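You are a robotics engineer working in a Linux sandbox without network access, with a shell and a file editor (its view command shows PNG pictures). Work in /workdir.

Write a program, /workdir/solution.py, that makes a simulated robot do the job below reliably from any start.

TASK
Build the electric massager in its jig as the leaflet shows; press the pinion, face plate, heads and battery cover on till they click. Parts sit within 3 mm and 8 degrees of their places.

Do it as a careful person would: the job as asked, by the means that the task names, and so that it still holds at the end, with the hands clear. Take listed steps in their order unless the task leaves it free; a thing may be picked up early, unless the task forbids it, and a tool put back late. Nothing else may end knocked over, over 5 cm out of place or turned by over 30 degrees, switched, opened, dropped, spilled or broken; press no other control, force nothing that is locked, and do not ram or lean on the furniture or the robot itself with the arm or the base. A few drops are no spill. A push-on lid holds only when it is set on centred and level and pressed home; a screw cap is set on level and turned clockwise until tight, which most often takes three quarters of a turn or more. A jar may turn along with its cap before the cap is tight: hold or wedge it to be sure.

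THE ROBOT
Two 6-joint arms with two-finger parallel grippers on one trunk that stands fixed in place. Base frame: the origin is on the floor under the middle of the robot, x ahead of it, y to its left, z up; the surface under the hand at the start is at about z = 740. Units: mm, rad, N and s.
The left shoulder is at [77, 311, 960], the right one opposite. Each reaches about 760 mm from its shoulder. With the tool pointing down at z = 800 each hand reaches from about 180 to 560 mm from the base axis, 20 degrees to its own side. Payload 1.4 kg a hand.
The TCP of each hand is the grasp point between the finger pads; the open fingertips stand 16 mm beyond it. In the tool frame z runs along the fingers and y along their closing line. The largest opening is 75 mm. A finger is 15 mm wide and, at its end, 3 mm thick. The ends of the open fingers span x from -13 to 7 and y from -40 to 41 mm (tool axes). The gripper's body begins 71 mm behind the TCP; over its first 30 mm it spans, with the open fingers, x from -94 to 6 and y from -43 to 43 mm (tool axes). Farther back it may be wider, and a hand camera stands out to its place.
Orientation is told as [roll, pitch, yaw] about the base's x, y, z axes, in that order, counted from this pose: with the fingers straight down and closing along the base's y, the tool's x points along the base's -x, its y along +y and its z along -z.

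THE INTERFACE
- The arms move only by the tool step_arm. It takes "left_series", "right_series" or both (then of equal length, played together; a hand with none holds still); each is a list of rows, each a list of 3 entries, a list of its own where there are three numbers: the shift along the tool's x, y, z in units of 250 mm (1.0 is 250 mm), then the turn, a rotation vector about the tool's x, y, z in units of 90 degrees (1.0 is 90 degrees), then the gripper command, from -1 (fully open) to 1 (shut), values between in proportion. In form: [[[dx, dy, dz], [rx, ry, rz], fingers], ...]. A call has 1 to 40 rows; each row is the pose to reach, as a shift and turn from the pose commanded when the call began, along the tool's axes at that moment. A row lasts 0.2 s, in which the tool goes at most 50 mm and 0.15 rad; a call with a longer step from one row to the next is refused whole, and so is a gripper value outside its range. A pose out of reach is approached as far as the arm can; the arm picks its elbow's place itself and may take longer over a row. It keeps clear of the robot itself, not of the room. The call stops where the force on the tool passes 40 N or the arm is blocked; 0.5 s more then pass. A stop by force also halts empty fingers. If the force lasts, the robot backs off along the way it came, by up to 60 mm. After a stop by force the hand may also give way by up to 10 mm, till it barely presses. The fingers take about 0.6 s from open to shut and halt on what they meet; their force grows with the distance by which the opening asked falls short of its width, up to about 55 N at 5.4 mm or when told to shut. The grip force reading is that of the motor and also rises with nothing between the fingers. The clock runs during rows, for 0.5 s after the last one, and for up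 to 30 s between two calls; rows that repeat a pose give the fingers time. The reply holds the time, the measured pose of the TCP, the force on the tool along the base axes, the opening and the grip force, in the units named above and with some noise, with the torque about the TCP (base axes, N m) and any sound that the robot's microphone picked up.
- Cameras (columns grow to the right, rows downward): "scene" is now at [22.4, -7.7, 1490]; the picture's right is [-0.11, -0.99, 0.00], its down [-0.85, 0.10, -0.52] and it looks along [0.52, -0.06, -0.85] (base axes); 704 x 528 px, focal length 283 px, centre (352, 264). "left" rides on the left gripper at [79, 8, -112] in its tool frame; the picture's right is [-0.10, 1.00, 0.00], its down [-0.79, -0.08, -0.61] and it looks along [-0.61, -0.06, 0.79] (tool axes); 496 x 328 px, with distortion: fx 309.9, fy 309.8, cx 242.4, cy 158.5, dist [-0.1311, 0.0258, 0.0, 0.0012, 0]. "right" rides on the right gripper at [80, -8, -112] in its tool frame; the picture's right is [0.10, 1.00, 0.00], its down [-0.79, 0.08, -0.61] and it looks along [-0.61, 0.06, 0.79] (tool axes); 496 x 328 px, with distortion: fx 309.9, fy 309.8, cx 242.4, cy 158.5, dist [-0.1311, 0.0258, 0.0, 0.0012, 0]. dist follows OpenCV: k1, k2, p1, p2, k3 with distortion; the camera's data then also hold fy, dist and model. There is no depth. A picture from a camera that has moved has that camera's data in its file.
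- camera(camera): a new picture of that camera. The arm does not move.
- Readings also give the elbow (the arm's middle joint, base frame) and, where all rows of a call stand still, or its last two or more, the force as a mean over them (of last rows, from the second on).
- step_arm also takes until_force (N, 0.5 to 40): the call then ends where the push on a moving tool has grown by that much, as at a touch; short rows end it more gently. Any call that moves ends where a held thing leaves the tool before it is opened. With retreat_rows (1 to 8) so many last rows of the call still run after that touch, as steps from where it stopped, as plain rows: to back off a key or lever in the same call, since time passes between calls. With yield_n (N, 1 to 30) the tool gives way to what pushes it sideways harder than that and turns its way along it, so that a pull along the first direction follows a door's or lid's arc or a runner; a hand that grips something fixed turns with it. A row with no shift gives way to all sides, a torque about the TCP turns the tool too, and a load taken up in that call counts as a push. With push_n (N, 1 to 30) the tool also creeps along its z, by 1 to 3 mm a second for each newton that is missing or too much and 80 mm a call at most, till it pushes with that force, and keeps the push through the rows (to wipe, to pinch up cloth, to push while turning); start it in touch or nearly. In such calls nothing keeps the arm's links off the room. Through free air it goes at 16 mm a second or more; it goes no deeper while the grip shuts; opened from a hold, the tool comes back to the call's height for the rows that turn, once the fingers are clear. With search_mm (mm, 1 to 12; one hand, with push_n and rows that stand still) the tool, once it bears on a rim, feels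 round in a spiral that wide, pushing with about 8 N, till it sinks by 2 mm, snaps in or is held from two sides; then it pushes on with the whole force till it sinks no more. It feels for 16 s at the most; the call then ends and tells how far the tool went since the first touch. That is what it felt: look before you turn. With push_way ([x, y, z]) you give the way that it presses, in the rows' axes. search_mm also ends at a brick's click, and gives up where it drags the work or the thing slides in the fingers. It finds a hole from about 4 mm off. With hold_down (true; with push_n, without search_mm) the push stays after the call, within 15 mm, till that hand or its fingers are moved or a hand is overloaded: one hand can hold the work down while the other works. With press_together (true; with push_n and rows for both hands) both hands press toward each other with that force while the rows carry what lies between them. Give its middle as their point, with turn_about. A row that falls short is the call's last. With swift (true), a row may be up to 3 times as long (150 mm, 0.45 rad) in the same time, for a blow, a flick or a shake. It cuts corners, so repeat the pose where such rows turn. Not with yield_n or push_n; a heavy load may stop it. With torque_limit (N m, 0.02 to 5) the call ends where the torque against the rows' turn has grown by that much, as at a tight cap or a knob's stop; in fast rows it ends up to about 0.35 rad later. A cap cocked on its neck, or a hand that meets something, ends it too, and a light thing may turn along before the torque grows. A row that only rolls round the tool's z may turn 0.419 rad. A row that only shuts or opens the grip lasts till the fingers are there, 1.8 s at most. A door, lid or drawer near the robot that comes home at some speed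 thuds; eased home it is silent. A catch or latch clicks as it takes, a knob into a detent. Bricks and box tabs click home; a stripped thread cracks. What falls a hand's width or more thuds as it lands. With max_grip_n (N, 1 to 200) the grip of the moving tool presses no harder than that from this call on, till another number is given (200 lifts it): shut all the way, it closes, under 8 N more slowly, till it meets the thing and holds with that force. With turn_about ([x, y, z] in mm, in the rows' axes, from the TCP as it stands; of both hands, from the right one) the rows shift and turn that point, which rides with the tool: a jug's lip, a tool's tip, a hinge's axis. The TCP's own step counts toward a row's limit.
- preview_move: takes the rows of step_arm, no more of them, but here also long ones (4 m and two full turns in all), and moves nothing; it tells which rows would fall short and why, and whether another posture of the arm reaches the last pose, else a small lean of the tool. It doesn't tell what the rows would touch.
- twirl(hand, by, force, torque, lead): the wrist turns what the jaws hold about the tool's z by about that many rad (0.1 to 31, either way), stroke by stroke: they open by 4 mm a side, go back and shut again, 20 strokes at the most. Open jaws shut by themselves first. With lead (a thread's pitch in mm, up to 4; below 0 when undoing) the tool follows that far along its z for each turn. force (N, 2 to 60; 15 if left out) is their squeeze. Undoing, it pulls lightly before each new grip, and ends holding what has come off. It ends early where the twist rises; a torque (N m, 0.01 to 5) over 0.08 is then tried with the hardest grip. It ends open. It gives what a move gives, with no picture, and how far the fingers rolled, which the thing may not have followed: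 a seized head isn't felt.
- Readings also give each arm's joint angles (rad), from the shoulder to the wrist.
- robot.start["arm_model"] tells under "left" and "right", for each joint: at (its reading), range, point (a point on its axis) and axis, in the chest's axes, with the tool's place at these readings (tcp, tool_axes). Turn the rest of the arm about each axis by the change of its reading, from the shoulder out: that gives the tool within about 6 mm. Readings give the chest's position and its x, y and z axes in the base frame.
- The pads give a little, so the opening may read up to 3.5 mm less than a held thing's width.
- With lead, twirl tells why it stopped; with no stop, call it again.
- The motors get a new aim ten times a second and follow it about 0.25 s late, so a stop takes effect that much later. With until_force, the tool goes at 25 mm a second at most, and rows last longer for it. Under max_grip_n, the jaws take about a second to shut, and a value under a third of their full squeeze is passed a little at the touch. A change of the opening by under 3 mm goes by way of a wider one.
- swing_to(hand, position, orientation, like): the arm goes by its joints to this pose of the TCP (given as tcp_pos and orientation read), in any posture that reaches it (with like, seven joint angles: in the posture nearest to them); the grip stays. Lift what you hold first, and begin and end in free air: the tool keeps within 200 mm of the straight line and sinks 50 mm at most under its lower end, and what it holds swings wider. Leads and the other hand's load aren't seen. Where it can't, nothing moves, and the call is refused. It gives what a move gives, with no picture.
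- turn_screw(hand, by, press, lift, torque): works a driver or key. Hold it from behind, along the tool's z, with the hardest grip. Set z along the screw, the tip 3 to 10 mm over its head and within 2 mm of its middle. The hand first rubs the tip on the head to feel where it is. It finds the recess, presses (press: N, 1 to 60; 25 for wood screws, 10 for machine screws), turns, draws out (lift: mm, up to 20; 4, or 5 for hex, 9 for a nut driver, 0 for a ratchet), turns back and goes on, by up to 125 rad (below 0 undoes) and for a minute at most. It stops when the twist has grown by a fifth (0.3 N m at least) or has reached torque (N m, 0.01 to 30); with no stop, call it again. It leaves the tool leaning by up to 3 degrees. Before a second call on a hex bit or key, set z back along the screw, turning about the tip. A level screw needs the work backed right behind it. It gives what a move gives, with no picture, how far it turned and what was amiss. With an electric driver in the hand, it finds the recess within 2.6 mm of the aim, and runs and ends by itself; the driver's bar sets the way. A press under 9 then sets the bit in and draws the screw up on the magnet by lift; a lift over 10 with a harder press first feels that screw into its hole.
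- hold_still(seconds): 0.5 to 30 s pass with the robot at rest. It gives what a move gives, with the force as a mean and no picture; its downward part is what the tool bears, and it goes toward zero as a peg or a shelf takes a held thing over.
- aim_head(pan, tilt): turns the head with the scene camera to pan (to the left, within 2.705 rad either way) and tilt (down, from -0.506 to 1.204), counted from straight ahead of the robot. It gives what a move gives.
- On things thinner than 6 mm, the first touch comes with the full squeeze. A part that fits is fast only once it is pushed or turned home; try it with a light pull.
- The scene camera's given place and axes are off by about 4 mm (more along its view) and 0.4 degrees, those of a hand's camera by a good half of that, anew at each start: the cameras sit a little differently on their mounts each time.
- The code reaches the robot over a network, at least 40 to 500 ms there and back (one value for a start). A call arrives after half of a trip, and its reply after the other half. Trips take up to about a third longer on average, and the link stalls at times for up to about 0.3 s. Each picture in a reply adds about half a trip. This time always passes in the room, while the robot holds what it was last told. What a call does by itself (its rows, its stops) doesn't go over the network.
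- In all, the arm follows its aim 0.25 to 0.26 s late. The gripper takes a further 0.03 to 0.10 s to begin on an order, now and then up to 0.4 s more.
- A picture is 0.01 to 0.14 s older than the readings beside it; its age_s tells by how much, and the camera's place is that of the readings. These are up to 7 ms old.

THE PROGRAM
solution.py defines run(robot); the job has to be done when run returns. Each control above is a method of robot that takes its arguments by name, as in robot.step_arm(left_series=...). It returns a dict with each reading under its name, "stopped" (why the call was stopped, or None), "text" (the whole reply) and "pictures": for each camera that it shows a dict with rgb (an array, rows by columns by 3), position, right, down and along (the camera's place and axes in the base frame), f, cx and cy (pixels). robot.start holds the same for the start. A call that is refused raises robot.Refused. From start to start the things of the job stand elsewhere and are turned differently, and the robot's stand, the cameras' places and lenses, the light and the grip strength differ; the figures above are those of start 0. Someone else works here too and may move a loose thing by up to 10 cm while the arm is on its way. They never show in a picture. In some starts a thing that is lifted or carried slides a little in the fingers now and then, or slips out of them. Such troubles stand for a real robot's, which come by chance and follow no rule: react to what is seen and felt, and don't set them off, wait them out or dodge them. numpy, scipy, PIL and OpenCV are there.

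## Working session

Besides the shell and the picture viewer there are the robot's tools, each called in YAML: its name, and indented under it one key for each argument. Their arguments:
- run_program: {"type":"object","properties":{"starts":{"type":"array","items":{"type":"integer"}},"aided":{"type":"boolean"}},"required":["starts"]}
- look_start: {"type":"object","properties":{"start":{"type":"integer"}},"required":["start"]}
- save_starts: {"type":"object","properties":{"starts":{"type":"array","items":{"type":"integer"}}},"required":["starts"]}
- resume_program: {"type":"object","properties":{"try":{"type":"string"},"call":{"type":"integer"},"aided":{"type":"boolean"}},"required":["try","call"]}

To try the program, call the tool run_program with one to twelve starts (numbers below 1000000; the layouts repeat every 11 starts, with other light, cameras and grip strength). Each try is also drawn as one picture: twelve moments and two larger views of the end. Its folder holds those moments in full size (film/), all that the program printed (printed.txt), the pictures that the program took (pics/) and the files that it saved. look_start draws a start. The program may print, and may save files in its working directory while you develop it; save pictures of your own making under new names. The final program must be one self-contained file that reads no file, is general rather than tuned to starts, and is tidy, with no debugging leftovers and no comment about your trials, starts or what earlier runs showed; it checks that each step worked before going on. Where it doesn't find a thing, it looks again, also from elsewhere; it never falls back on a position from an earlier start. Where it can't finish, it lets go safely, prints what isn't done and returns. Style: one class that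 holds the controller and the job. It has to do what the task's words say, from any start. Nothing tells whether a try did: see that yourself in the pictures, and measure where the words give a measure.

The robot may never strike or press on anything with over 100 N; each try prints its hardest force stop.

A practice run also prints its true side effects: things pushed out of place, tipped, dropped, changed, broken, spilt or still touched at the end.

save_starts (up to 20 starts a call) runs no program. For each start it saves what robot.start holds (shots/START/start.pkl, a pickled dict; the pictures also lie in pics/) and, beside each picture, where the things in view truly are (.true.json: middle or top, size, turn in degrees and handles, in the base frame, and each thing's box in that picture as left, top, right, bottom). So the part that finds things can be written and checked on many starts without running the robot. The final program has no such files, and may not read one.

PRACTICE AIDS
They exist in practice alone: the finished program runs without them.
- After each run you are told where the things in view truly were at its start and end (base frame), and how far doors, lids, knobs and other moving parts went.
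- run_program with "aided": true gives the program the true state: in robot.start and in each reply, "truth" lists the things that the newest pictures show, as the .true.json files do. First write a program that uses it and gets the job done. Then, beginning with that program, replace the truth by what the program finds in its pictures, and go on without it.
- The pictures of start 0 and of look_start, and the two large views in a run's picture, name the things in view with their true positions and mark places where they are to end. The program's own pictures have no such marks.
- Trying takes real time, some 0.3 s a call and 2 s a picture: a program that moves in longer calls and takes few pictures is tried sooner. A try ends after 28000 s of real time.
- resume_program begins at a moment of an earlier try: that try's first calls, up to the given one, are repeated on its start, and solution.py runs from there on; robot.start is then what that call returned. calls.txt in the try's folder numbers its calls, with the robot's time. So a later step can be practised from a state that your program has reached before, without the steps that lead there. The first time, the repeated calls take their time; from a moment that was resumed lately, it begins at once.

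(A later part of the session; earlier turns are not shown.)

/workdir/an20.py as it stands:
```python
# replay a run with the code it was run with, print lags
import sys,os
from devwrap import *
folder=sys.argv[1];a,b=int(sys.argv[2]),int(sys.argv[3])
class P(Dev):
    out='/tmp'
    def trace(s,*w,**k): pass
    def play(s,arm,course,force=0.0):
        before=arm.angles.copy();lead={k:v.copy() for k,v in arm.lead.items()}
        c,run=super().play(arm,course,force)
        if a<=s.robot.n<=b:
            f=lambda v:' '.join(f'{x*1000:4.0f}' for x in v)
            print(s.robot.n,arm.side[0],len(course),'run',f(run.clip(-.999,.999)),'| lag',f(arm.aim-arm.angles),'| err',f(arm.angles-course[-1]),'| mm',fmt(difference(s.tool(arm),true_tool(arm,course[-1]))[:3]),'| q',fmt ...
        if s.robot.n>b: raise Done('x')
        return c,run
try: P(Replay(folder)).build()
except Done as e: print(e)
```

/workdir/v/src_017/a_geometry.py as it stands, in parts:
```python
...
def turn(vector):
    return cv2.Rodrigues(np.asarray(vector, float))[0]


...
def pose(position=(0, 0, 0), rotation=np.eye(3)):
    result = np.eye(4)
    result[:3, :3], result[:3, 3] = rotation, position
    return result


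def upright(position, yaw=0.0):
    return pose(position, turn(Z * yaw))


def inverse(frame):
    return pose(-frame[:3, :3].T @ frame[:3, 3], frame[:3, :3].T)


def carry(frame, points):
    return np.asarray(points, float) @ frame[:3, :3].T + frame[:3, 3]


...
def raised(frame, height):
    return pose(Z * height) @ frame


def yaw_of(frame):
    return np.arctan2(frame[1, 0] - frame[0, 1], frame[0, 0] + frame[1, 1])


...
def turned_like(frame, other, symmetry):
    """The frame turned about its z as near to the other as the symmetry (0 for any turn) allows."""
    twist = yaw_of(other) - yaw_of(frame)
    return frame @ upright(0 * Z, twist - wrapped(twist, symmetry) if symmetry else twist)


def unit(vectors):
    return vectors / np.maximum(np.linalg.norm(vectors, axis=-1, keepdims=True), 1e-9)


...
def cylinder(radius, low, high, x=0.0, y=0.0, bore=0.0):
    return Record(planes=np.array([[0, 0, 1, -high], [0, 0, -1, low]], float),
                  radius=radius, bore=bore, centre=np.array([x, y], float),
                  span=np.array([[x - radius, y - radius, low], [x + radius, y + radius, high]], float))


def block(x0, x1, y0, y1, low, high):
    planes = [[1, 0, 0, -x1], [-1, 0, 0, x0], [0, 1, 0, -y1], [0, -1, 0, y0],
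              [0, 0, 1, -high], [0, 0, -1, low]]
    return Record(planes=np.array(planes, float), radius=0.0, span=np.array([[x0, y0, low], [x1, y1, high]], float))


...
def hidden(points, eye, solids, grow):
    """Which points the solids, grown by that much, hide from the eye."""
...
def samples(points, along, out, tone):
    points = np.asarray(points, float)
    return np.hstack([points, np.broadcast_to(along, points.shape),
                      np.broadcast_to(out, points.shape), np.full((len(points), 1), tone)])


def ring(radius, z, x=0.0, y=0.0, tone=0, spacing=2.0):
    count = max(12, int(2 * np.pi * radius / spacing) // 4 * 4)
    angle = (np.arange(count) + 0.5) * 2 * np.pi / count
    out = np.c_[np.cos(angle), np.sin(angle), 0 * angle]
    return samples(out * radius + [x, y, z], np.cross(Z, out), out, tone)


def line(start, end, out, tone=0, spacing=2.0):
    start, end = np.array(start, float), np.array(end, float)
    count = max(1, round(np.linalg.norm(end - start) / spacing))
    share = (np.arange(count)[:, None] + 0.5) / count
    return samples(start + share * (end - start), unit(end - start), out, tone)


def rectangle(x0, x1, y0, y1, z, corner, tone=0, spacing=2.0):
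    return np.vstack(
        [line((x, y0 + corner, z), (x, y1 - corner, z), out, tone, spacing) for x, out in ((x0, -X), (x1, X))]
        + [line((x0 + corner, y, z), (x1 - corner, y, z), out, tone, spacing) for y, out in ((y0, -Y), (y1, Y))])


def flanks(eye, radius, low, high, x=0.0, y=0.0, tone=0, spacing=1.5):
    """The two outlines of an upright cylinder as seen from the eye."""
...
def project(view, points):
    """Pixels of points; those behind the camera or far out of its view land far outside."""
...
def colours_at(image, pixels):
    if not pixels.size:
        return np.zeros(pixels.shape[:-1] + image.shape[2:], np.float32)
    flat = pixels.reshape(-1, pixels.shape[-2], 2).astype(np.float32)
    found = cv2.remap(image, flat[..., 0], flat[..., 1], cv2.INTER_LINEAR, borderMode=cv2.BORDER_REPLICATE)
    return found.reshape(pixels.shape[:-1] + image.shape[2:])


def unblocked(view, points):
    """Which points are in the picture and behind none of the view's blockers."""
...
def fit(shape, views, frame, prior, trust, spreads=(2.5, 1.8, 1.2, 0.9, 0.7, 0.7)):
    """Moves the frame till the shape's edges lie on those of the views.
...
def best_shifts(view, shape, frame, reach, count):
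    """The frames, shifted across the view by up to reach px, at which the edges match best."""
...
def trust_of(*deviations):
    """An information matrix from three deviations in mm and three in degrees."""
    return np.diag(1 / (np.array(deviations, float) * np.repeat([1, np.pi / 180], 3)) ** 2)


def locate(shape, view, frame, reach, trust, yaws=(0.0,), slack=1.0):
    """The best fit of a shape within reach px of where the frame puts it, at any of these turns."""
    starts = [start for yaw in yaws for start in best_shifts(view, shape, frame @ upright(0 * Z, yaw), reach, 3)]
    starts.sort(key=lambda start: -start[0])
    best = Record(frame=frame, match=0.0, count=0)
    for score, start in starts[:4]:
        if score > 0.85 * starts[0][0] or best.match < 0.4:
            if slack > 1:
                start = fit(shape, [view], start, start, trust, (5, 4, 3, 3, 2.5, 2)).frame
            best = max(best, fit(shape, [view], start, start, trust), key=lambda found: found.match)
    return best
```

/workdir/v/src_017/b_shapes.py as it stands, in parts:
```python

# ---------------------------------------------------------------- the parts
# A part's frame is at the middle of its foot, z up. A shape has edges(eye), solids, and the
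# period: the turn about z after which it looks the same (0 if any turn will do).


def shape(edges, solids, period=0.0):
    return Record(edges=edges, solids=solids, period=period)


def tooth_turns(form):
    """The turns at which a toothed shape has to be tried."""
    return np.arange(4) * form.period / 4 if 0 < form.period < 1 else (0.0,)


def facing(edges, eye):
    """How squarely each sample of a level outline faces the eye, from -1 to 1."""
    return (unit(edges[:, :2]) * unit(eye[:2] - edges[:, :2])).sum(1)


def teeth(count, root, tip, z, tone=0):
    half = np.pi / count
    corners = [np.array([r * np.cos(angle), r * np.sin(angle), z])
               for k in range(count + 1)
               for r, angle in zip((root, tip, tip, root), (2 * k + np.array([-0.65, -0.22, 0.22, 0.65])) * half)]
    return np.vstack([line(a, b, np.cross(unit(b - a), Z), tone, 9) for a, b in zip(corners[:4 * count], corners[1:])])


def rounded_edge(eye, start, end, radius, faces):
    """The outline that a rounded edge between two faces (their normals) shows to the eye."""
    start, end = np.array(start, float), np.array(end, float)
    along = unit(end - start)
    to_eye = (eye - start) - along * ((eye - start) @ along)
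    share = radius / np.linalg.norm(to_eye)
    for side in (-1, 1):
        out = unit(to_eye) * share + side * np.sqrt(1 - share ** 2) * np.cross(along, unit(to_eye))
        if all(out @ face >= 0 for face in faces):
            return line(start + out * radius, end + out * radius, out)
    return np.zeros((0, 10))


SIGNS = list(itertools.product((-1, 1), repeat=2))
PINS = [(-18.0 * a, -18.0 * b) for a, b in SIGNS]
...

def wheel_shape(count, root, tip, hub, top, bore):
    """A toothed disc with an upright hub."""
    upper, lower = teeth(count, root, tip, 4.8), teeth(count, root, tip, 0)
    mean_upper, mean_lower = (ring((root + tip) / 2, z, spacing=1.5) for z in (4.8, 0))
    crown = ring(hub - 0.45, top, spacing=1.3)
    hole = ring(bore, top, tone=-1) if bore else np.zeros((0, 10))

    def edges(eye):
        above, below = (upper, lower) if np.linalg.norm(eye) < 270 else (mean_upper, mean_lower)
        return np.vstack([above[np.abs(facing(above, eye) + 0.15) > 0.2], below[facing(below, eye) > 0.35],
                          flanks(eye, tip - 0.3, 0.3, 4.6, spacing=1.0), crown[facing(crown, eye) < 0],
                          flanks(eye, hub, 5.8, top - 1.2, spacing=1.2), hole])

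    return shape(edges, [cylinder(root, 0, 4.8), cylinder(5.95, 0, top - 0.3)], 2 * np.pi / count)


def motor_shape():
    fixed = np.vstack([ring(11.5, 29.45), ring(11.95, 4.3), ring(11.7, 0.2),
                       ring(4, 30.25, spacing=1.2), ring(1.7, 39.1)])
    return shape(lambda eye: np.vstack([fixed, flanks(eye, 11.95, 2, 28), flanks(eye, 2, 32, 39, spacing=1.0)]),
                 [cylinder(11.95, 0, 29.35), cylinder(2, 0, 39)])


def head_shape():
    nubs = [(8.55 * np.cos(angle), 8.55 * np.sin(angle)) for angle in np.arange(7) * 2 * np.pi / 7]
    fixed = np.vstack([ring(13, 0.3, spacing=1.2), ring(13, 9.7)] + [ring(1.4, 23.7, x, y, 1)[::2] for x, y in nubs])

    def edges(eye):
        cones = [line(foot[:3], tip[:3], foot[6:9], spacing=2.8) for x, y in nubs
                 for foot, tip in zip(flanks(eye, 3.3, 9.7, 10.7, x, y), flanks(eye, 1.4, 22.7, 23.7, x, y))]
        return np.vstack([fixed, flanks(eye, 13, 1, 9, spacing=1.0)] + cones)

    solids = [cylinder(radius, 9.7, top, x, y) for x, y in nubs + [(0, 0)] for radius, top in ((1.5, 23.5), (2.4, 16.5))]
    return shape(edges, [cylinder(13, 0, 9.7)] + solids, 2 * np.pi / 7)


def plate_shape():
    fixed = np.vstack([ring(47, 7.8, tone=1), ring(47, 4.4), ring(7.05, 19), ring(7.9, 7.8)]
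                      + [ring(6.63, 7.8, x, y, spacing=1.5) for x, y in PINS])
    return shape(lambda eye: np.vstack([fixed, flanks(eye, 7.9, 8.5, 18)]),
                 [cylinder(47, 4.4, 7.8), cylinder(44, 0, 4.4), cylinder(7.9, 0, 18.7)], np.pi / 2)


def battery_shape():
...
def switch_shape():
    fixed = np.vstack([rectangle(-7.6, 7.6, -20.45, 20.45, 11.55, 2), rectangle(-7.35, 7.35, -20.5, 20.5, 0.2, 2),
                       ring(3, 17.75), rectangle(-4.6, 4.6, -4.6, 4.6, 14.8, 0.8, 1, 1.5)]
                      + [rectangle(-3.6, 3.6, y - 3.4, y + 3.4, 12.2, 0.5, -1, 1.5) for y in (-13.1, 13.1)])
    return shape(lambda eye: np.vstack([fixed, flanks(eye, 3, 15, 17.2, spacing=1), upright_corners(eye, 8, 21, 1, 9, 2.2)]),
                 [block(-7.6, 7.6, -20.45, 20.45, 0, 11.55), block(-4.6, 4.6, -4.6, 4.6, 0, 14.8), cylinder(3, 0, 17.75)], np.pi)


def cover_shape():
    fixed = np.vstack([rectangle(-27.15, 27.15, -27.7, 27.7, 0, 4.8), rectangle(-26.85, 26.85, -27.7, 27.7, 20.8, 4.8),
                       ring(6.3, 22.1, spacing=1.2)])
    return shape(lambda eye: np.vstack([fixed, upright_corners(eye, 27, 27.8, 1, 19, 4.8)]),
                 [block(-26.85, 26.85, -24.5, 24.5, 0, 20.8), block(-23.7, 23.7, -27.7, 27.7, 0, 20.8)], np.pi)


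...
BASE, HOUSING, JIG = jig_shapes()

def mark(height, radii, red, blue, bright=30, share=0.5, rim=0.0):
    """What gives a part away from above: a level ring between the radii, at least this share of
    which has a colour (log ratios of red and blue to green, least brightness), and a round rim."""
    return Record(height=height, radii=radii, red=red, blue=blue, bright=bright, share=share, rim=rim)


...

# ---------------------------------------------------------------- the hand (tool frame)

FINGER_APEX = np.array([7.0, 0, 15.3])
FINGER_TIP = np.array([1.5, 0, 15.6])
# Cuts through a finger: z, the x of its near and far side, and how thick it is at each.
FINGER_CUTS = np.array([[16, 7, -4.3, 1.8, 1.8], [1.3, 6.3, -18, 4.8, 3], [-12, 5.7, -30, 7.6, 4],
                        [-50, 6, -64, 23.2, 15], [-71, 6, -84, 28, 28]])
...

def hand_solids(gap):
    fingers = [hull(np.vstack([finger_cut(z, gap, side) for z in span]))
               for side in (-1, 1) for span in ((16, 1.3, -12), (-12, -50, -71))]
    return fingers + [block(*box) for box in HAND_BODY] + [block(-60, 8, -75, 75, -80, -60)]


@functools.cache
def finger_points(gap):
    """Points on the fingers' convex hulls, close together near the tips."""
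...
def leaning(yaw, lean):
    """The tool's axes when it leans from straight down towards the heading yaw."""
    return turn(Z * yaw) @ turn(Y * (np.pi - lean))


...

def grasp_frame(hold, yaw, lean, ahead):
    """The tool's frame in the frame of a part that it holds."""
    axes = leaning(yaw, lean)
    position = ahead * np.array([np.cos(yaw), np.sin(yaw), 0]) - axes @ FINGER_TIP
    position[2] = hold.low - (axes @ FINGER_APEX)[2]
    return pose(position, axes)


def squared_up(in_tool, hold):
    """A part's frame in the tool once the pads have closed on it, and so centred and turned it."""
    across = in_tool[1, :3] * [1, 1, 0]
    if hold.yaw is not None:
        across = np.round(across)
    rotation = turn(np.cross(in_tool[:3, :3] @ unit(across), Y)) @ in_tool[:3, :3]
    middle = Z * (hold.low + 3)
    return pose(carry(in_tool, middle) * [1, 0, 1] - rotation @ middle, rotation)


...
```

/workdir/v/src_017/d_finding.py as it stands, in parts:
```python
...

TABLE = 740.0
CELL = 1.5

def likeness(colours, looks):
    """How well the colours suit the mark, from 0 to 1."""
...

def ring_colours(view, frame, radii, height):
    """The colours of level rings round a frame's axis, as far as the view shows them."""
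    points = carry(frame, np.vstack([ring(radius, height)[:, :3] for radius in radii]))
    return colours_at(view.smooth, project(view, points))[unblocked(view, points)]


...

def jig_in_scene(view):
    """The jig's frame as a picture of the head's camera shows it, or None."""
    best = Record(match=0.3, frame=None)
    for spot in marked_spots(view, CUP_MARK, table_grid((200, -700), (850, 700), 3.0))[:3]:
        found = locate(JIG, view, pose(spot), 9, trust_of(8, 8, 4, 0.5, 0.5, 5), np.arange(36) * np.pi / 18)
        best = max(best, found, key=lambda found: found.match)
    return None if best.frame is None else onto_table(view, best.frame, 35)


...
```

View /workdir/v/m.png

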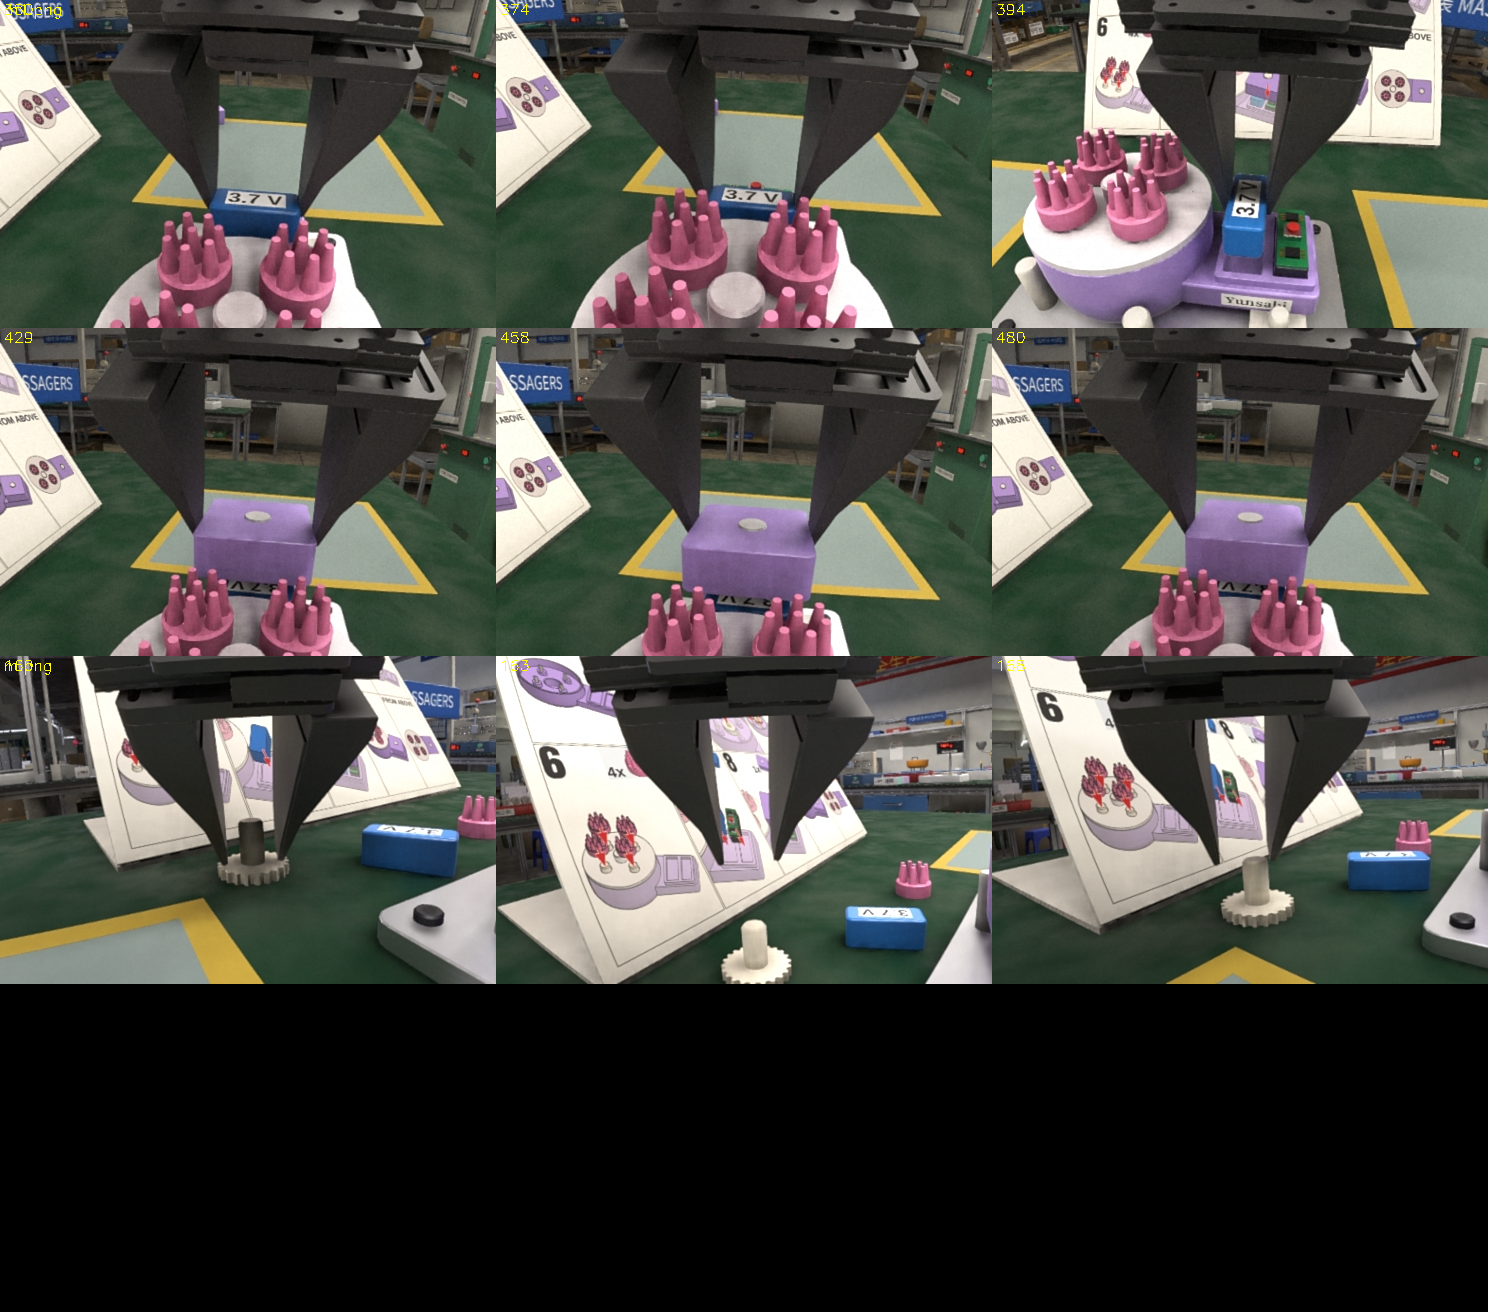

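```bash
cd /workdir && OMP_NUM_THREADS=1 python3 an20.py runs/017_start33 232 294 | cut -c1-175; OMP_NUM_THREADS=1 python3 an20.py runs/017_start39 150 178 | cut -c1-175
```

```text
232 r 10 run    0  -38  -86  124    0    0 | lag   -3  -34  -16  -10   -2    1 | err   -2   17    2   -0   -1   -1 | mm [-1.4 -2.1 -10.1] | q [0.92 0.80 0.85 0.32]
233 r 25 run -458   92  999 -283  291  999 | lag   -2   16   12  -45   -9    8 | err   -6  -17  -11   23   12   -1 | mm [1.9 -3.1 6.7] | q [0.15 2.1 0.77 0.62]
235 r 16 run    7  196   70 -260   14   14 | lag   10   19    1  -38   -3   16 | err  -10  -19   -1   16    7   -9 | mm [0.04 -3.6 5.0] | q [0.33 2.2 0.53 0.62]
237 r 13 run   14   66   20  -83   14   15 | lag    7   22   -1  -36   -9   13 | err   -1  -11    3    5    9   -1 | mm [-0.09 -1.6 2.6] | q [0.34 2.2 0.52 0.62]
239 r 12 run    7   66   20  -83   14   14 | lag    6   21   -2  -37   -9   11 | err    0   -4    2    2    4    2 | mm [-0.35 -0.58 0.81] | q [0.35 2.2 0.52 0.61]
241 r 12 run    7   66   19  -83   14   14 | lag    9   27   -7  -32   -9   17 | err   -3   -7    5   -4    1   -5 | mm [-0.35 -0.92 1.0] | q [0.35 2.2 0.51 0.61]
243 r 13 run    6   66   20  -83   14   14 | lag    7   24   -5  -31   -9   17 | err    1    0   -0   -2    0   -2 | mm [0.50 0.13 0.00] | q [0.35 2.2 0.51 0.61]
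246 r 26 run  568  907   31 -113 -151 -750 | lag    1    3   -8  -20   -5   -9 | err    7   21    3  -12   -2    2 | mm [-2.9 3.0 -11.8] | q [1.0 0.70 0.99 0.46]
248 r 13 run    7   14   52  -63   14   14 | lag   -1    7    2  -24    4    5 | err    6   10   -8   -4  -13   11 | mm [-1.9 6.1 -3.4] | q [1.0 0.69 0.98 0.43]
250 r 13 run    7   14   54  -62   14   14 | lag   -3   -1    8  -23    2   -1 | err    4   13   -9   -3   -3   11 | mm [-0.40 3.8 -3.7] | q [1.0 0.70 0.98 0.44]
252 r 13 run    7   14   51  -63   14   14 | lag   -2   -5   12  -33    7    2 | err    1    9   -7    9   -6    1 | mm [-1.9 0.48 -3.4] | q [1.0 0.70 0.99 0.44]
254 r 13 run    7   14   53  -65   14   14 | lag   -2  -12    8  -19    6    7 | err    1   11    1  -11   -1   -4 | mm [0.32 0.94 -5.3] | q [1.0 0.72 0.96 0.44]
256 r 17 run    7   24   78  -94   14   14 | lag   -2    7    3  -33   -3    4 | err    1  -15    5   10    8    1 | mm [-0.90 -2.1 5.8] | q [0.98 0.76 0.94 0.45]
265 r 10 run    0  -32  -94  127    0    0 | lag   -2  -35    1  -18   -6   -1 | err   -1   13  -15    8   -2   -2 | mm [0.75 -0.11 -3.1] | q [0.95 0.71 1.0 0.45]
266 r 20 run -613 -951  999  158 -454 -273 | lag   -7  -15   22  -34  -22   -8 | err   -0  -11  -14   22   16    1 | mm [0.25 -2.6 5.5] | q [-0.02 1.9 1.2 0.01]
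268 r 26 run   79  205  489 -925 -469 -999 | lag    5   25   10  -61  -16    3 | err   -7  -33    3   38    5  -10 | mm [-3.4 -3.6 4.2] | q [-0.04 2.4 0.30 -0.45]
270 r 18 run   12  260   49 -321   14   18 | lag    8   29    5  -63   -1   18 | err  -10  -37    7   39    6  -13 | mm [-3.3 -4.7 4.3] | q [0.19 2.5 0.01 -0.45]
272 r 12 run    8   89   21 -108   14   14 | lag    9   35   -1  -62   -2   19 | err  -11  -43   13   39    7  -14 | mm [-4.3 -5.3 4.7] | q [0.18 2.5 0.01 -0.44]
274 r 12 run    8   91   21 -108   14   14 | lag    8   36    3  -67   -1   19 | err  -10  -44   10   44    6  -14 | mm [-4.0 -4.8 5.2] | q [0.18 2.5 0.01 -0.44]
276 r 12 run    7   90   21 -108   14   14 | lag    5   39    2  -71   -5   16 | err   -7  -46   10   48   11  -11 | mm [-4.8 -4.8 5.3] | q [0.18 2.5 0.02 -0.44]
278 r 13 run    7   92   21 -108   14   14 | lag    5   31    5  -65   -6   14 | err   -7  -39    8   42   11   -9 | mm [-3.9 -4.7 4.3] | q [0.19 2.5 0.01 -0.44]
282 r 10 run    0 -198  -57  255    0    0 | lag    2    3   -1  -50   -6    7 | err    0  -26   -9   31    1   -2 | mm [0.31 -0.09 5.9] | q [-0.06 2.4 0.32 -0.43]
283 r 19 run  -54  430   86 -225 -183 -860 | lag   -4   16    8  -43  -23   -5 | err   -4  -24    5   20   12   -3 | mm [-2.3 -3.2 4.1] | q [0.21 2.1 0.81 -0.60]
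285 r 15 run    6  177   42 -218  -15   14 | lag    5   20   -5  -36  -23   10 | err   -7  -27   18   13   12   -5 | mm [-4.5 -4.4 3.3] | q [0.36 2.2 0.61 -0.60]
287 r 13 run    7   65   19  -79  -15   14 | lag   10   18    4  -50  -21   12 | err   -8   -9   -3   19    3   -4 | mm [-0.74 -2.5 2.4] | q [0.38 2.2 0.61 -0.61]
289 r 12 run    6   63   19  -79  -14   14 | lag   10   19   -2  -42  -22   15 | err   -7  -10    4   11    3   -7 | mm [-1.1 -2.6 1.7] | q [0.37 2.2 0.60 -0.61]
291 r 12 run    7   63   19  -79  -14   14 | lag   10   17    2  -45  -25   17 | err   -8   -8   -0   14    7   -9 | mm [-0.27 -3.2 1.5] | q [0.37 2.2 0.60 -0.61]
293 r 12 run    7   63   19  -80  -14   14 | lag    3   22   -1  -42  -27    9 | err   -1  -13    3   11    9   -2 | mm [-0.93 -1.7 2.3] | q [0.37 2.2 0.60 -0.61]
x
150 l 10 run    0  -30 -123  153    0    0 | lag   -1  -20  -16   13    3    1 | err    1    1    7   -8    2    1 | mm [0.12 0.12 -2.4] | q [0.97 0.64 1.1 -0.17]
152 l 15 run  223  273  135 -389  153  370 | lag    3    4   16  -15    8    7 | err    0    7   -3    2    0    1 | mm [-0.75 0.37 -3.8] | q [1.3 0.43 0.70 -0.02]
154 l 13 run   -7   86   29  -51  -14  -14 | lag   -4   15    1  -10   -9   -9 | err    1   -6   13   -3    3    1 | mm [-1.2 0.52 -0.38] | q [1.3 0.37 0.67 -0.01]
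156 l 13 run   -7   28   30  -52  -14  -14 | lag   -5    4    6   -6   -7   -7 | err    2    9   -0   -6   -0   -1 | mm [-0.01 1.1 -5.0] | q [1.4 0.33 0.68 -0.02]
158 l 14 run   -7   22   35  -53  -14  -14 | lag   -3    3   31  -21   -7   -9 | err   -1    4  -25   13   -1    2 | mm [1.8 -1.6 5.0] | q [1.4 0.27 0.72 -0.02]
160 l 13 run   -7   22   44  -58  -14  -14 | lag   -3    2   -3    8   -4   -8 | err   -1    3   24  -24   -3   -0 | mm [-1.1 0.30 -8.0] | q [1.4 0.25 0.72 -0.02]
162 l 16 run   -7   29   61  -67  -14  -14 | lag    0    0    0    0    0    0 | err    3    8   -6  101    7    7 | mm [-20.0 9.6 -14.0] | q [1.4 0.16 0.87 -0.01]
165 l 10 run    0  -89  -47   89    0    0 | lag   -1   16   -3    7    0   -1 | err   -0  -34   -8    0   -0    1 | mm [5.9 -2.8 24.0] | q [1.3 0.19 0.93 -0.01]
166 l 15 run   52   93  181 -290  268  288 | lag    1   18   -2   -3    5    9 | err    2  -15    9    1    3   -2 | mm [0.32 0.90 5.9] | q [1.3 0.38 0.68 0.26]
168 l 13 run   -7   30  109 -128  -14  -14 | lag   -4   21    4   -4  -11  -14 | err    1  -14    0    2    6    6 | mm [1.8 -0.91 8.4] | q [1.3 0.48 0.55 0.27]
170 l 12 run   -6   30   58  -46  -14  -14 | lag   -5   19    5   -8   -9  -13 | err    1   -4   -1    5    0    2 | mm [0.41 0.85 2.2] | q [1.3 0.52 0.53 0.26]
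172 l 12 run   -7   31   29  -46  -14  -14 | lag   -6   20   -9   -1  -10   -9 | err    1   -2   14   -5    2   -4 | mm [-1.9 1.3 -3.1] | q [1.3 0.55 0.52 0.26]
174 l 13 run   -7   31   18  -46  -14  -14 | lag   -6   27   -5    0  -13  -13 | err    1   -7    1   -3    3    3 | mm [1.7 -0.60 4.9] | q [1.3 0.53 0.52 0.26]
176 l 12 run   -7   31   23  -46  -14  -14 | lag   -6   23   -1    1   -6   -7 | err   -0    0   -3   -2   -5   -5 | mm [1.3 0.06 1.1] | q [1.3 0.54 0.52 0.25]
x
```

```bash
cd /workdir
python3 - <<'EOF'
def edit(p):
    global s,path
    path=p;s=open(p).read()
def rep(a,b,n=1):
    global s
    assert s.count(a)==n,(a,s.count(a));s=s.replace(a,b)
def between(a,b):
    i=s.index(a);return s[i:s.index(b,i)]
def save(): open(path,'w').write(s)

edit('src/a_geometry.py')
rep('''    twist = yaw_of(other) - yaw_of(frame)
''','''    twist = yaw_of(inverse(frame) @ other)
''')
rep('''def unit(vectors):''','''def spun(frame, angles):
    return np.array([frame @ upright(0 * Z, angle) for angle in angles])


def tilt_of(frames):
    return np.arccos(np.clip(frames[..., 2, 2], -1, 1))


def unit(vectors):''')
rep(between('def locate(','@@END') if False else s[s.index('def locate('):],'''def locate(shape, view, frames, reach, trust, slack=1.0, count=4, bonus=lambda frame: 0.0):
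    """The best fit of a shape within reach px of where one of the frames puts it."""
    starts = [start for frame in frames for start in best_shifts(view, shape, frame, reach, 3)]
    starts.sort(key=lambda start: -start[0])
    best = Record(frame=frames[0], match=0.0, count=0)
    for score, start in starts[:count]:
        if score > 0.85 * starts[0][0] or best.match < 0.4:
            if slack > 1:
                start = fit(shape, [view], start, start, trust, (5, 4, 3, 3, 2.5, 2)).frame
            found = fit(shape, [view], start, start, trust)
            found.match += bonus(found.frame)
            best = max(best, found, key=lambda found: found.match)
    return best
''')
save()

edit('src/b_shapes.py')
rep(between('def wheel_shape','def motor_shape'),'''def wheel_shape(count, root, tip, top, open_top):
    """A toothed disc with an upright hub, and a bore from below."""
    toothed = [teeth(count, root, tip, z) for z in (4.8, 0)]
    blurred = [ring((root + tip) / 2, z, spacing=1.5) for z in (4.8, 0)]
    crown = ring(5.55, top, spacing=1.3)
    bores = [ring(2.05, z, tone=-1) for z in (0, top)[:1 + open_top]]

    def edges(eye):
        near, far = (toothed if np.linalg.norm(eye) < 270 else blurred)[::1 if eye[2] > 0 else -1]
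        return np.vstack([near[np.abs(facing(near, eye) + 0.15) > 0.2], far[facing(far, eye) > 0.35],
                          flanks(eye, tip - 0.3, 0.3, 4.6, spacing=1.0), crown[facing(crown, eye) * eye[2] < 0],
                          flanks(eye, 6, 5.8, top - 1.2, spacing=1.2)] + bores)

    return shape(edges, [cylinder(root, 0, 4.8), cylinder(5.95, 0, top - 0.3)], 2 * np.pi / count)


''')
rep('''    fixed = np.vstack([ring(13, 0.3, spacing=1.2), ring(13, 9.7)] + [ring(1.4, 23.7, x, y, 1)[::2] for x, y in nubs])
''','''    fixed = np.vstack([ring(13, 0.3, spacing=1.2), ring(13, 9.7), ring(6.3, 0)]
                      + [ring(1.4, 23.7, x, y, 1)[::2] for x, y in nubs])
''')
rep('''                       ring(6.3, 22.1, spacing=1.2)])''','''                       rectangle(-25.3, 25.3, -25.9, 25.9, 0, 4.8, -1), ring(6.3, 22.1, spacing=1.2)])''')
rep('''[block(-26.85, 26.85, -24.5, 24.5, 0, 20.8), block(-23.7, 23.7, -27.7, 27.7, 0, 20.8)], np.pi)''','''[block(-26.85, 26.85, -24.5, 24.5, 0, 20.8), block(-23.7, 23.7, -27.7, 27.7, 0, 20.8)], np.pi)''')
parts=between('def mark(','# ---------------------------------------------------------------- the hand')
s=s.replace(parts,'')
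rep('''# ---------------------------------------------------------------- the parts
# A part's''','''# ---------------------------------------------------------------- the shapes
# A part's''')
rep('''FINGER_TIP = np.array([1.5, 0, 15.6])
''','''FINGER_TIP = np.array([1.5, 0, 15.6])
FINGER_PAD = np.array([1.5, 0, 11.5])
''')
rep('''def hand_solids(gap):''','''@functools.cache
def hand_solids(gap):''')
rep(between('def grasp_frame','def squared_up'),'''def grasp_frame(low, yaw, lean, ahead):
    """The tool's frame in the frame of a standing part that it holds."""
    axes = leaning(yaw, lean)
    position = ahead * np.array([np.cos(yaw), np.sin(yaw), 0]) - axes @ FINGER_TIP
    position[2] = low - (axes @ FINGER_APEX)[2]
    return pose(position, axes)


''')
rep('''    if hold.yaw is not None:
        across''','''    if hold.flat:
        across''')
s+='''

# ---------------------------------------------------------------- the parts

TABLE = 740.0
LEANS = np.radians([10, 15, 20, 25, 30, 35, 40, 44, 47, 50])
YAWS = np.radians(np.arange(0, 360, 10))


def mark(height, radii, red, blue, bright=30, share=0.5, rim=0.0, badge=None):
    """What gives a part away from above: a level ring between the radii, at least this share of
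    which has a colour (log ratios of red and blue to green, least brightness), a round rim, and a
    badge: points on its top that are yellower than some points round them."""
    return Record(height=height, radii=radii, red=red, blue=blue, bright=bright, share=share, rim=rim, badge=badge)


def grip(width, low, yaw=None, aheads=(1.0,), leeway=1.3, risk=0.0):
    """A way to hold a standing part: its width there, the fingertips' height over its foot, the
    hand's yaw (modulo half a turn; None if any), how far past its middle the fingertips may be,
    how far off they may be, and how much it counts against this grip to seat the part with it."""
    ways = list(itertools.product(YAWS if yaw is None else (yaw, yaw + np.pi), LEANS, aheads))
    return Record(width=width, low=low, flat=yaw is not None, leeway=leeway, risk=risk,
                  frames=np.array([grasp_frame(low, *way) for way in ways]), costs=0.01 * np.abs(ways)[:, 2])


def falls(waist, tilts, rights_itself, spins=(0.0,)):
    """How a part may lie once it has fallen over: the height of its widest place, the tilts and the
    spins at which it comes to rest, and the tilt from which it drops back on its foot."""
    return Record(waist=waist, tilts=np.radians(tilts), rights_itself=np.radians(rights_itself), spins=spins)


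def part(name, form, looks, grips, seats, fallen, entry, inside, press, clear=None, press_at=None, symmetry=0.0, bulk=None):
    """seats: its places in the jig's frame. entry: how high over a seat it meets what it goes on.
    inside: the height under which it is surely on its way in. press: the height under which it may
    be pressed, and the most force. clear: the height over which it may move sideways. press_at: where
    a fingertip can press it, if it has to click. symmetry: the turn after which it fits again.
    bulk: solids for the hand to keep clear of."""
    outline = np.vstack([form.edges(200 * unit(np.array([a, b, z])))[:, :3] for a, b in SIGNS for z in (-1, 1)])
    return Record(name=name, shape=form, mark=looks, grips=grips, seats=seats, fallen=fallen, entry=entry, inside=inside,
                  press=press, clear=clear or entry, press_at=press_at, symmetry=symmetry, bulk=bulk or form.solids,
                  outline=outline[ConvexHull(outline).vertices], height=outline[:, 2].max(),
                  radius=np.linalg.norm(outline[:, :2], axis=1).max())


CUP_MARK = mark(48, (0, 45), (0.04, 0.6), (0.1, 0.9), 50)
MOTOR = part("motor", motor_shape(),
             mark(29.5, (5.5, 10), (-0.12, 0.25), (-0.35, 0.15), rim=11.5, badge=(ring(3.2, 30), ring(8, 29.5))),
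             [grip(24, 23)], [upright((0, 0, 16.3))], falls(18, [90], 22), 20.7, 15, (22, 4))
PINION = part("pinion", wheel_shape(12, 8.8, 9.95, 11.95, True), mark(6, (0, 8), (0.18, 0.7), (-2.5, -0.55), rim=9.4),
              [grip(12, 7.3, aheads=(3.7,))], [upright((0, 0, 47.2))], falls(2.4, [119, 90, 180], 48),
              8.5, 5, (3, 10), press_at=(0, 0, 12))
GEAR = part("gear", wheel_shape(22, 16.15, 17.5, 25.75, False), mark(4.8, (0, 15), (-0.08, 0.22), (-0.35, 0.05), 90, rim=16.8),
            [grip(12, 13, leeway=2.5)], [upright((x, y, 47.2)) for x, y in PINS], falls(2.4, [119, 180], 50), 16, 11.5, (17.5, 4))
PLATE = part("face plate", plate_shape(), mark(7.8, (0, 44), (-0.1, 0.18), (-0.2, 0.15), 105, rim=47),
             [grip(16, 9, leeway=1.8)], [upright((0, 0, 55.6))], falls(4, [], 0),
             13.2, 10, (5, 14), press_at=(0, 0, 19), symmetry=np.pi / 2)
HEAD = part("head", head_shape(), mark(11, (0, 11), (0.35, 1.1), (0.0, 0.45)),
            [grip(26, 2.5, aheads=(3.0,), leeway=1.6)], [upright((x, y, 65.5)) for x, y in PINS],
            falls(5, [90, 105, 180], 40, (0.0, 0.3, 0.6)), 7.7, 5.2, (7.5, 18), press_at=(0, 0, 23),
            bulk=[cylinder(13, 0, 10), cylinder(11.5, 0, 24)])
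SWITCH = part("switch", switch_shape(), mark(17, (0, 2.5), (0.35, 2.5), (-0.6, 0.15), share=0.35),
              [grip(16, 6.5, 0.5 * np.pi), grip(42, 6.5, 0.0)], [upright((0, -89.15, 38), np.pi / 2)],
              falls(6, [90], 35), 5, 2.5, (6.5, 4), symmetry=np.pi)
BATTERY = part("battery", battery_shape(),
               mark(14, (0, 21), (-2.5, -0.25), (0.08, 1.2), share=0.1,
                    badge=(rectangle(-4, 4, -12, 12, 18.15, 0), np.vstack([line((-5, y, 17.6), (5, y, 17.6), Y) for y in (-17.5, 17.5)]))),
               [grip(18, 11, 0.5 * np.pi, leeway=2.0, risk=1.0), grip(42, 11, 0.0, leeway=2.0)],
               [upright((0, -66.1, 38), np.pi / 2)], falls(9, [90], 28, (0.0, np.pi / 2)), 5, 2.5, (6.5, 4), symmetry=np.pi)
COVER = part("battery cover", cover_shape(), mark(20.8, (8, 27), (0.06, 0.42), (0.03, 0.55), 80, badge=(ring(3, 22.1), ring(14, 20.8))),
             [grip(54, 14, 0.5 * np.pi, (1.0, -12.0, -20.0), 2.0), grip(56, 14, 0.0, (1.0, -12.0, -20.0), 2.0)],
             [upright((0, -77.15, 38), np.pi / 2)], falls(10.4, [90, 180], 40, (0.0, np.pi / 2)),
             5, 3, (7.5, 22), clear=22, press_at=(0, 14, 20.8), symmetry=np.pi)
LEAFLET_ORDER = [MOTOR, PINION, GEAR, PLATE, HEAD, SWITCH, BATTERY, COVER]
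PLAINEST_FIRST = [COVER, PLATE, HEAD, BATTERY, GEAR, SWITCH, PINION, MOTOR]


def is_tipped(frame):
    return tilt_of(frame) > 0.7


def lowest(part, frame):
    return carry(frame, part.outline)[:, 2].min()


def resting(part, place, heading, tilt, spin):
    """The frame of a part on the table with its waist over the place, spun about its own z
    and then tilted towards the heading."""
    rotation = turn(Z * heading) @ turn(Y * tilt) @ turn(Z * spin)
    frame = pose(place - part.fallen.waist * rotation[:, 2], rotation)
    return raised(frame, TABLE - lowest(part, frame))


def stances(part, frame):
    """The headings, tilts and spins with which a fallen part is at this frame, so that it can be gripped along its tilt's axis."""
    spins = np.arange(0, 6.2, np.pi / 2 if part.symmetry else np.pi / 6)
    if not part.symmetry and tilt_of(frame) < 2.6:
        spins = np.array([np.arctan2(frame[2, 1], -frame[2, 0])])
    for spin, tilted in zip(spins, spun(frame, -spins)):
        tilt = np.arctan2(-tilted[2, 0], tilted[2, 2]) % (2 * np.pi)
        if abs(tilted[2, 1]) < 0.3 and tilt < np.pi + 0.3:
            yield np.arctan2(-tilted[0, 1], tilted[1, 1]), tilt, spin


def waist_grip(part, spin):
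    """The way to hold a fallen part: by its waist, from any side round its tilt's axis."""
    frames = [pose(Z * part.fallen.waist, leaning(yaw - spin, lean)) @ pose(-FINGER_PAD)
              for yaw in (0, np.pi) for lean in np.radians(np.arange(-180, 180, 4))]
    return Record(width=round(np.ptp(part.outline @ turn(-Z * spin) @ Y)), low=part.fallen.waist, flat=bool(part.symmetry),
                  leeway=1.3, risk=0.0, frames=np.array(frames), costs=np.zeros(len(frames)))
'''
save()

edit('src/d_finding.py')
rep('''TABLE = 740.0
''','')
rep(between('def ring_colours','def jig_in_scene'),'''def odd_spots(view, part, grid):
    """The points of a grid on the table at which the view shows something of the part's size, the clearest first."""
    points = grid + Z * min(part.radius, part.height) / 2
    colours = 60 * np.log(colours_at(view.smooth, project(view, points)) + 25)
    free = cv2.erode(np.float32(unblocked(view, points.reshape(-1, 3)).reshape(points.shape[:2])), np.ones((5, 5)))
    dx, dy = (cv2.Scharr(colours, -1, *order) / 32 for order in ((1, 0), (0, 1)))
    products = np.stack([(dx * dx).mean(-1), (dy * dy).mean(-1), (dx * dy).mean(-1)], -1)
    products *= (free / (products[..., 0] + products[..., 1] + 12))[..., None]
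    size = 0.7 * max(part.radius, part.height / 2) / (grid[0, 1, 0] - grid[0, 0, 0])
    xx, yy, xy = np.moveaxis(cv2.GaussianBlur(products, (0, 0), size), -1, 0)
    score = (xx + yy) / 2 - np.hypot((xx - yy) / 2, xy)
    good = (score > 0.025) & (score >= cv2.dilate(score, np.ones((2 * int(size) + 1,) * 2)))
    return grid[good][np.argsort(-score[good])]


def colours_on(view, part, frame, points):
    """The colours of those of a part's points that the view shows."""
    points = points[~hidden(points, carry(inverse(frame), view.frame[:3, 3]), part.shape.solids, -1.0)]
    points = carry(frame, points)
    return colours_at(view.smooth, project(view, points))[unblocked(view, points)]


def badge_seen(view, part, frame):
    """1 if a part at this frame shows its badge, -1 if it should and doesn't, else 0."""
    to_eye = unit(view.frame[:3, 3] - frame[:3, 3])
    colours = [colours_on(view, part, frame, samples[:, :3]) + 8 for samples in part.mark.badge or ()]
    if not colours or min(map(len, colours)) < 4 or to_eye @ frame[:3, 2] < 0.2:
        return 0
    badge, round_it = (np.median(np.log(rgb[:, :2].mean(1) / rgb[:, 2])) for rgb in colours)
    return 1 if badge > round_it + 0.08 else -1


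def shows_mark(view, part, frame):
    """Whether a standing part at this frame has its colours."""
    looks = part.mark
    points = carry(frame, np.vstack([ring(radius, looks.height)[:, :3] for radius in np.linspace(*looks.radii, 5)[1:]]))
    colours = colours_at(view.smooth, project(view, points))[unblocked(view, points)]
    badge = badge_seen(view, part, frame)
    return badge > 0 if badge else len(colours) < 8 or likeness(colours, looks).mean() > 0.6 * looks.share


def onto_table(view, frame, height):
    """The frame stood on the table, so that the view shows its point of this height at the same place."""
    eye, point = view.frame[:3, 3], carry(frame, Z * height)
    place = eye + (point - eye) * (TABLE + height - eye[2]) / (point[2] - eye[2])
    return upright(place - Z * height, yaw_of(frame))


def fallen_at(view, part, spot):
    """The best fit of a part that lies near the spot in any of the ways in which it may have fallen."""
    frames = [resting(part, spot, heading, tilt, spin) for tilt in part.fallen.tilts for spin in part.fallen.spins
              for heading in np.arange(0, 2 * np.pi if tilt < 3 else part.shape.period / len(part.fallen.spins), 0.22)]
    reach = (4 + 0.4 * part.height) * view.focal[0] / np.linalg.norm(spot - view.frame[:3, 3])
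    return locate(part.shape, view, frames, min(reach, 16), trust_of(8, 8, 2, 3, 3, 8), count=12,
                  bonus=lambda frame: 0.12 * badge_seen(view, part, frame))


''')
rep('''found = locate(JIG, view, pose(spot), 9, trust_of(8, 8, 4, 0.5, 0.5, 5), np.arange(36) * np.pi / 18)''','''found = locate(JIG, view, spun(pose(spot), YAWS), 9, trust_of(8, 8, 4, 0.5, 0.5, 5))''')
save()
EOF
grep -n "locate(\|hold\.\|\.grips\|LEANS\|YAWS" src/e_job.py | cut -c1-170
```

```text
11:LEANS = np.radians([10, 15, 20, 25, 30, 35, 40, 44, 47, 50])
12:YAWS = np.radians(np.arange(0, 360, 10))
278:        found = locate(whole, seen, self.jig, reach, trust, slack=slack)
300:        found = locate(part.shape, seen, frame, pixels, trust_of(8, 8, 2, 0.5, 0.5, 6),
516:        grasps = [(hold, lean, ahead, grasp_frame(hold, yaw, lean, ahead)) for hold in part.grips
517:                  for yaw in (YAWS if hold.yaw is None else (hold.yaw, hold.yaw + np.pi))
518:                  for lean in LEANS for ahead in hold.ahead]
524:        goals = np.array([upright(goal[:3, 3], yaw) for yaw in (yaw_of(goal) + np.arange(0, 6.2, part.symmetry) if part.symmetry else YAWS)])
534:            at_goal = self.planned_room(arm, raised(goals[end] @ grasp, 1), hold.width + RELEASE_PLAYS[-1], thing)
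537:            at_source = self.planned_room(arm, source @ grasp, hold.width + PICK_PLAY, thing)
614:        if plan.hold.yaw is not None:
620:        self.trace("PLAN", part.name, plan.seated, arm.side, hold.width, np.degrees(plan.lean), plan.ease, plan.room, plan.merit, plan.source[:2, 3], plan.goal[:2, 3]
621:        self.go(arm, raised(self.grasp_at(plan), max(25.0, HOVER_HEIGHT - hold.low)), hold.width + PICK_PLAY)
625:        if np.linalg.norm((thing.frame - plan.source)[:2, 3]) > 20 or self.hand_room(arm, self.grasp_at(plan), hold.width + PICK_PLAY, thing) < -2:
640:        misfit = abs(arm.gap + PAD_GIVE - hold.width)
714:        first = locate(part.shape, seen, view.tool @ thing.in_tool, 10, held_trust(view.tool, part, 3.0), tooth_turns(part.shape))
802:            found = locate(form, seen, thing.frame, 14, trust_of(2, 2, 3, 2, 2, 5), tooth_turns(form))
833:        """Presses the snap-fitted parts again, the likeliest first, while one isn't known to hold."""
```

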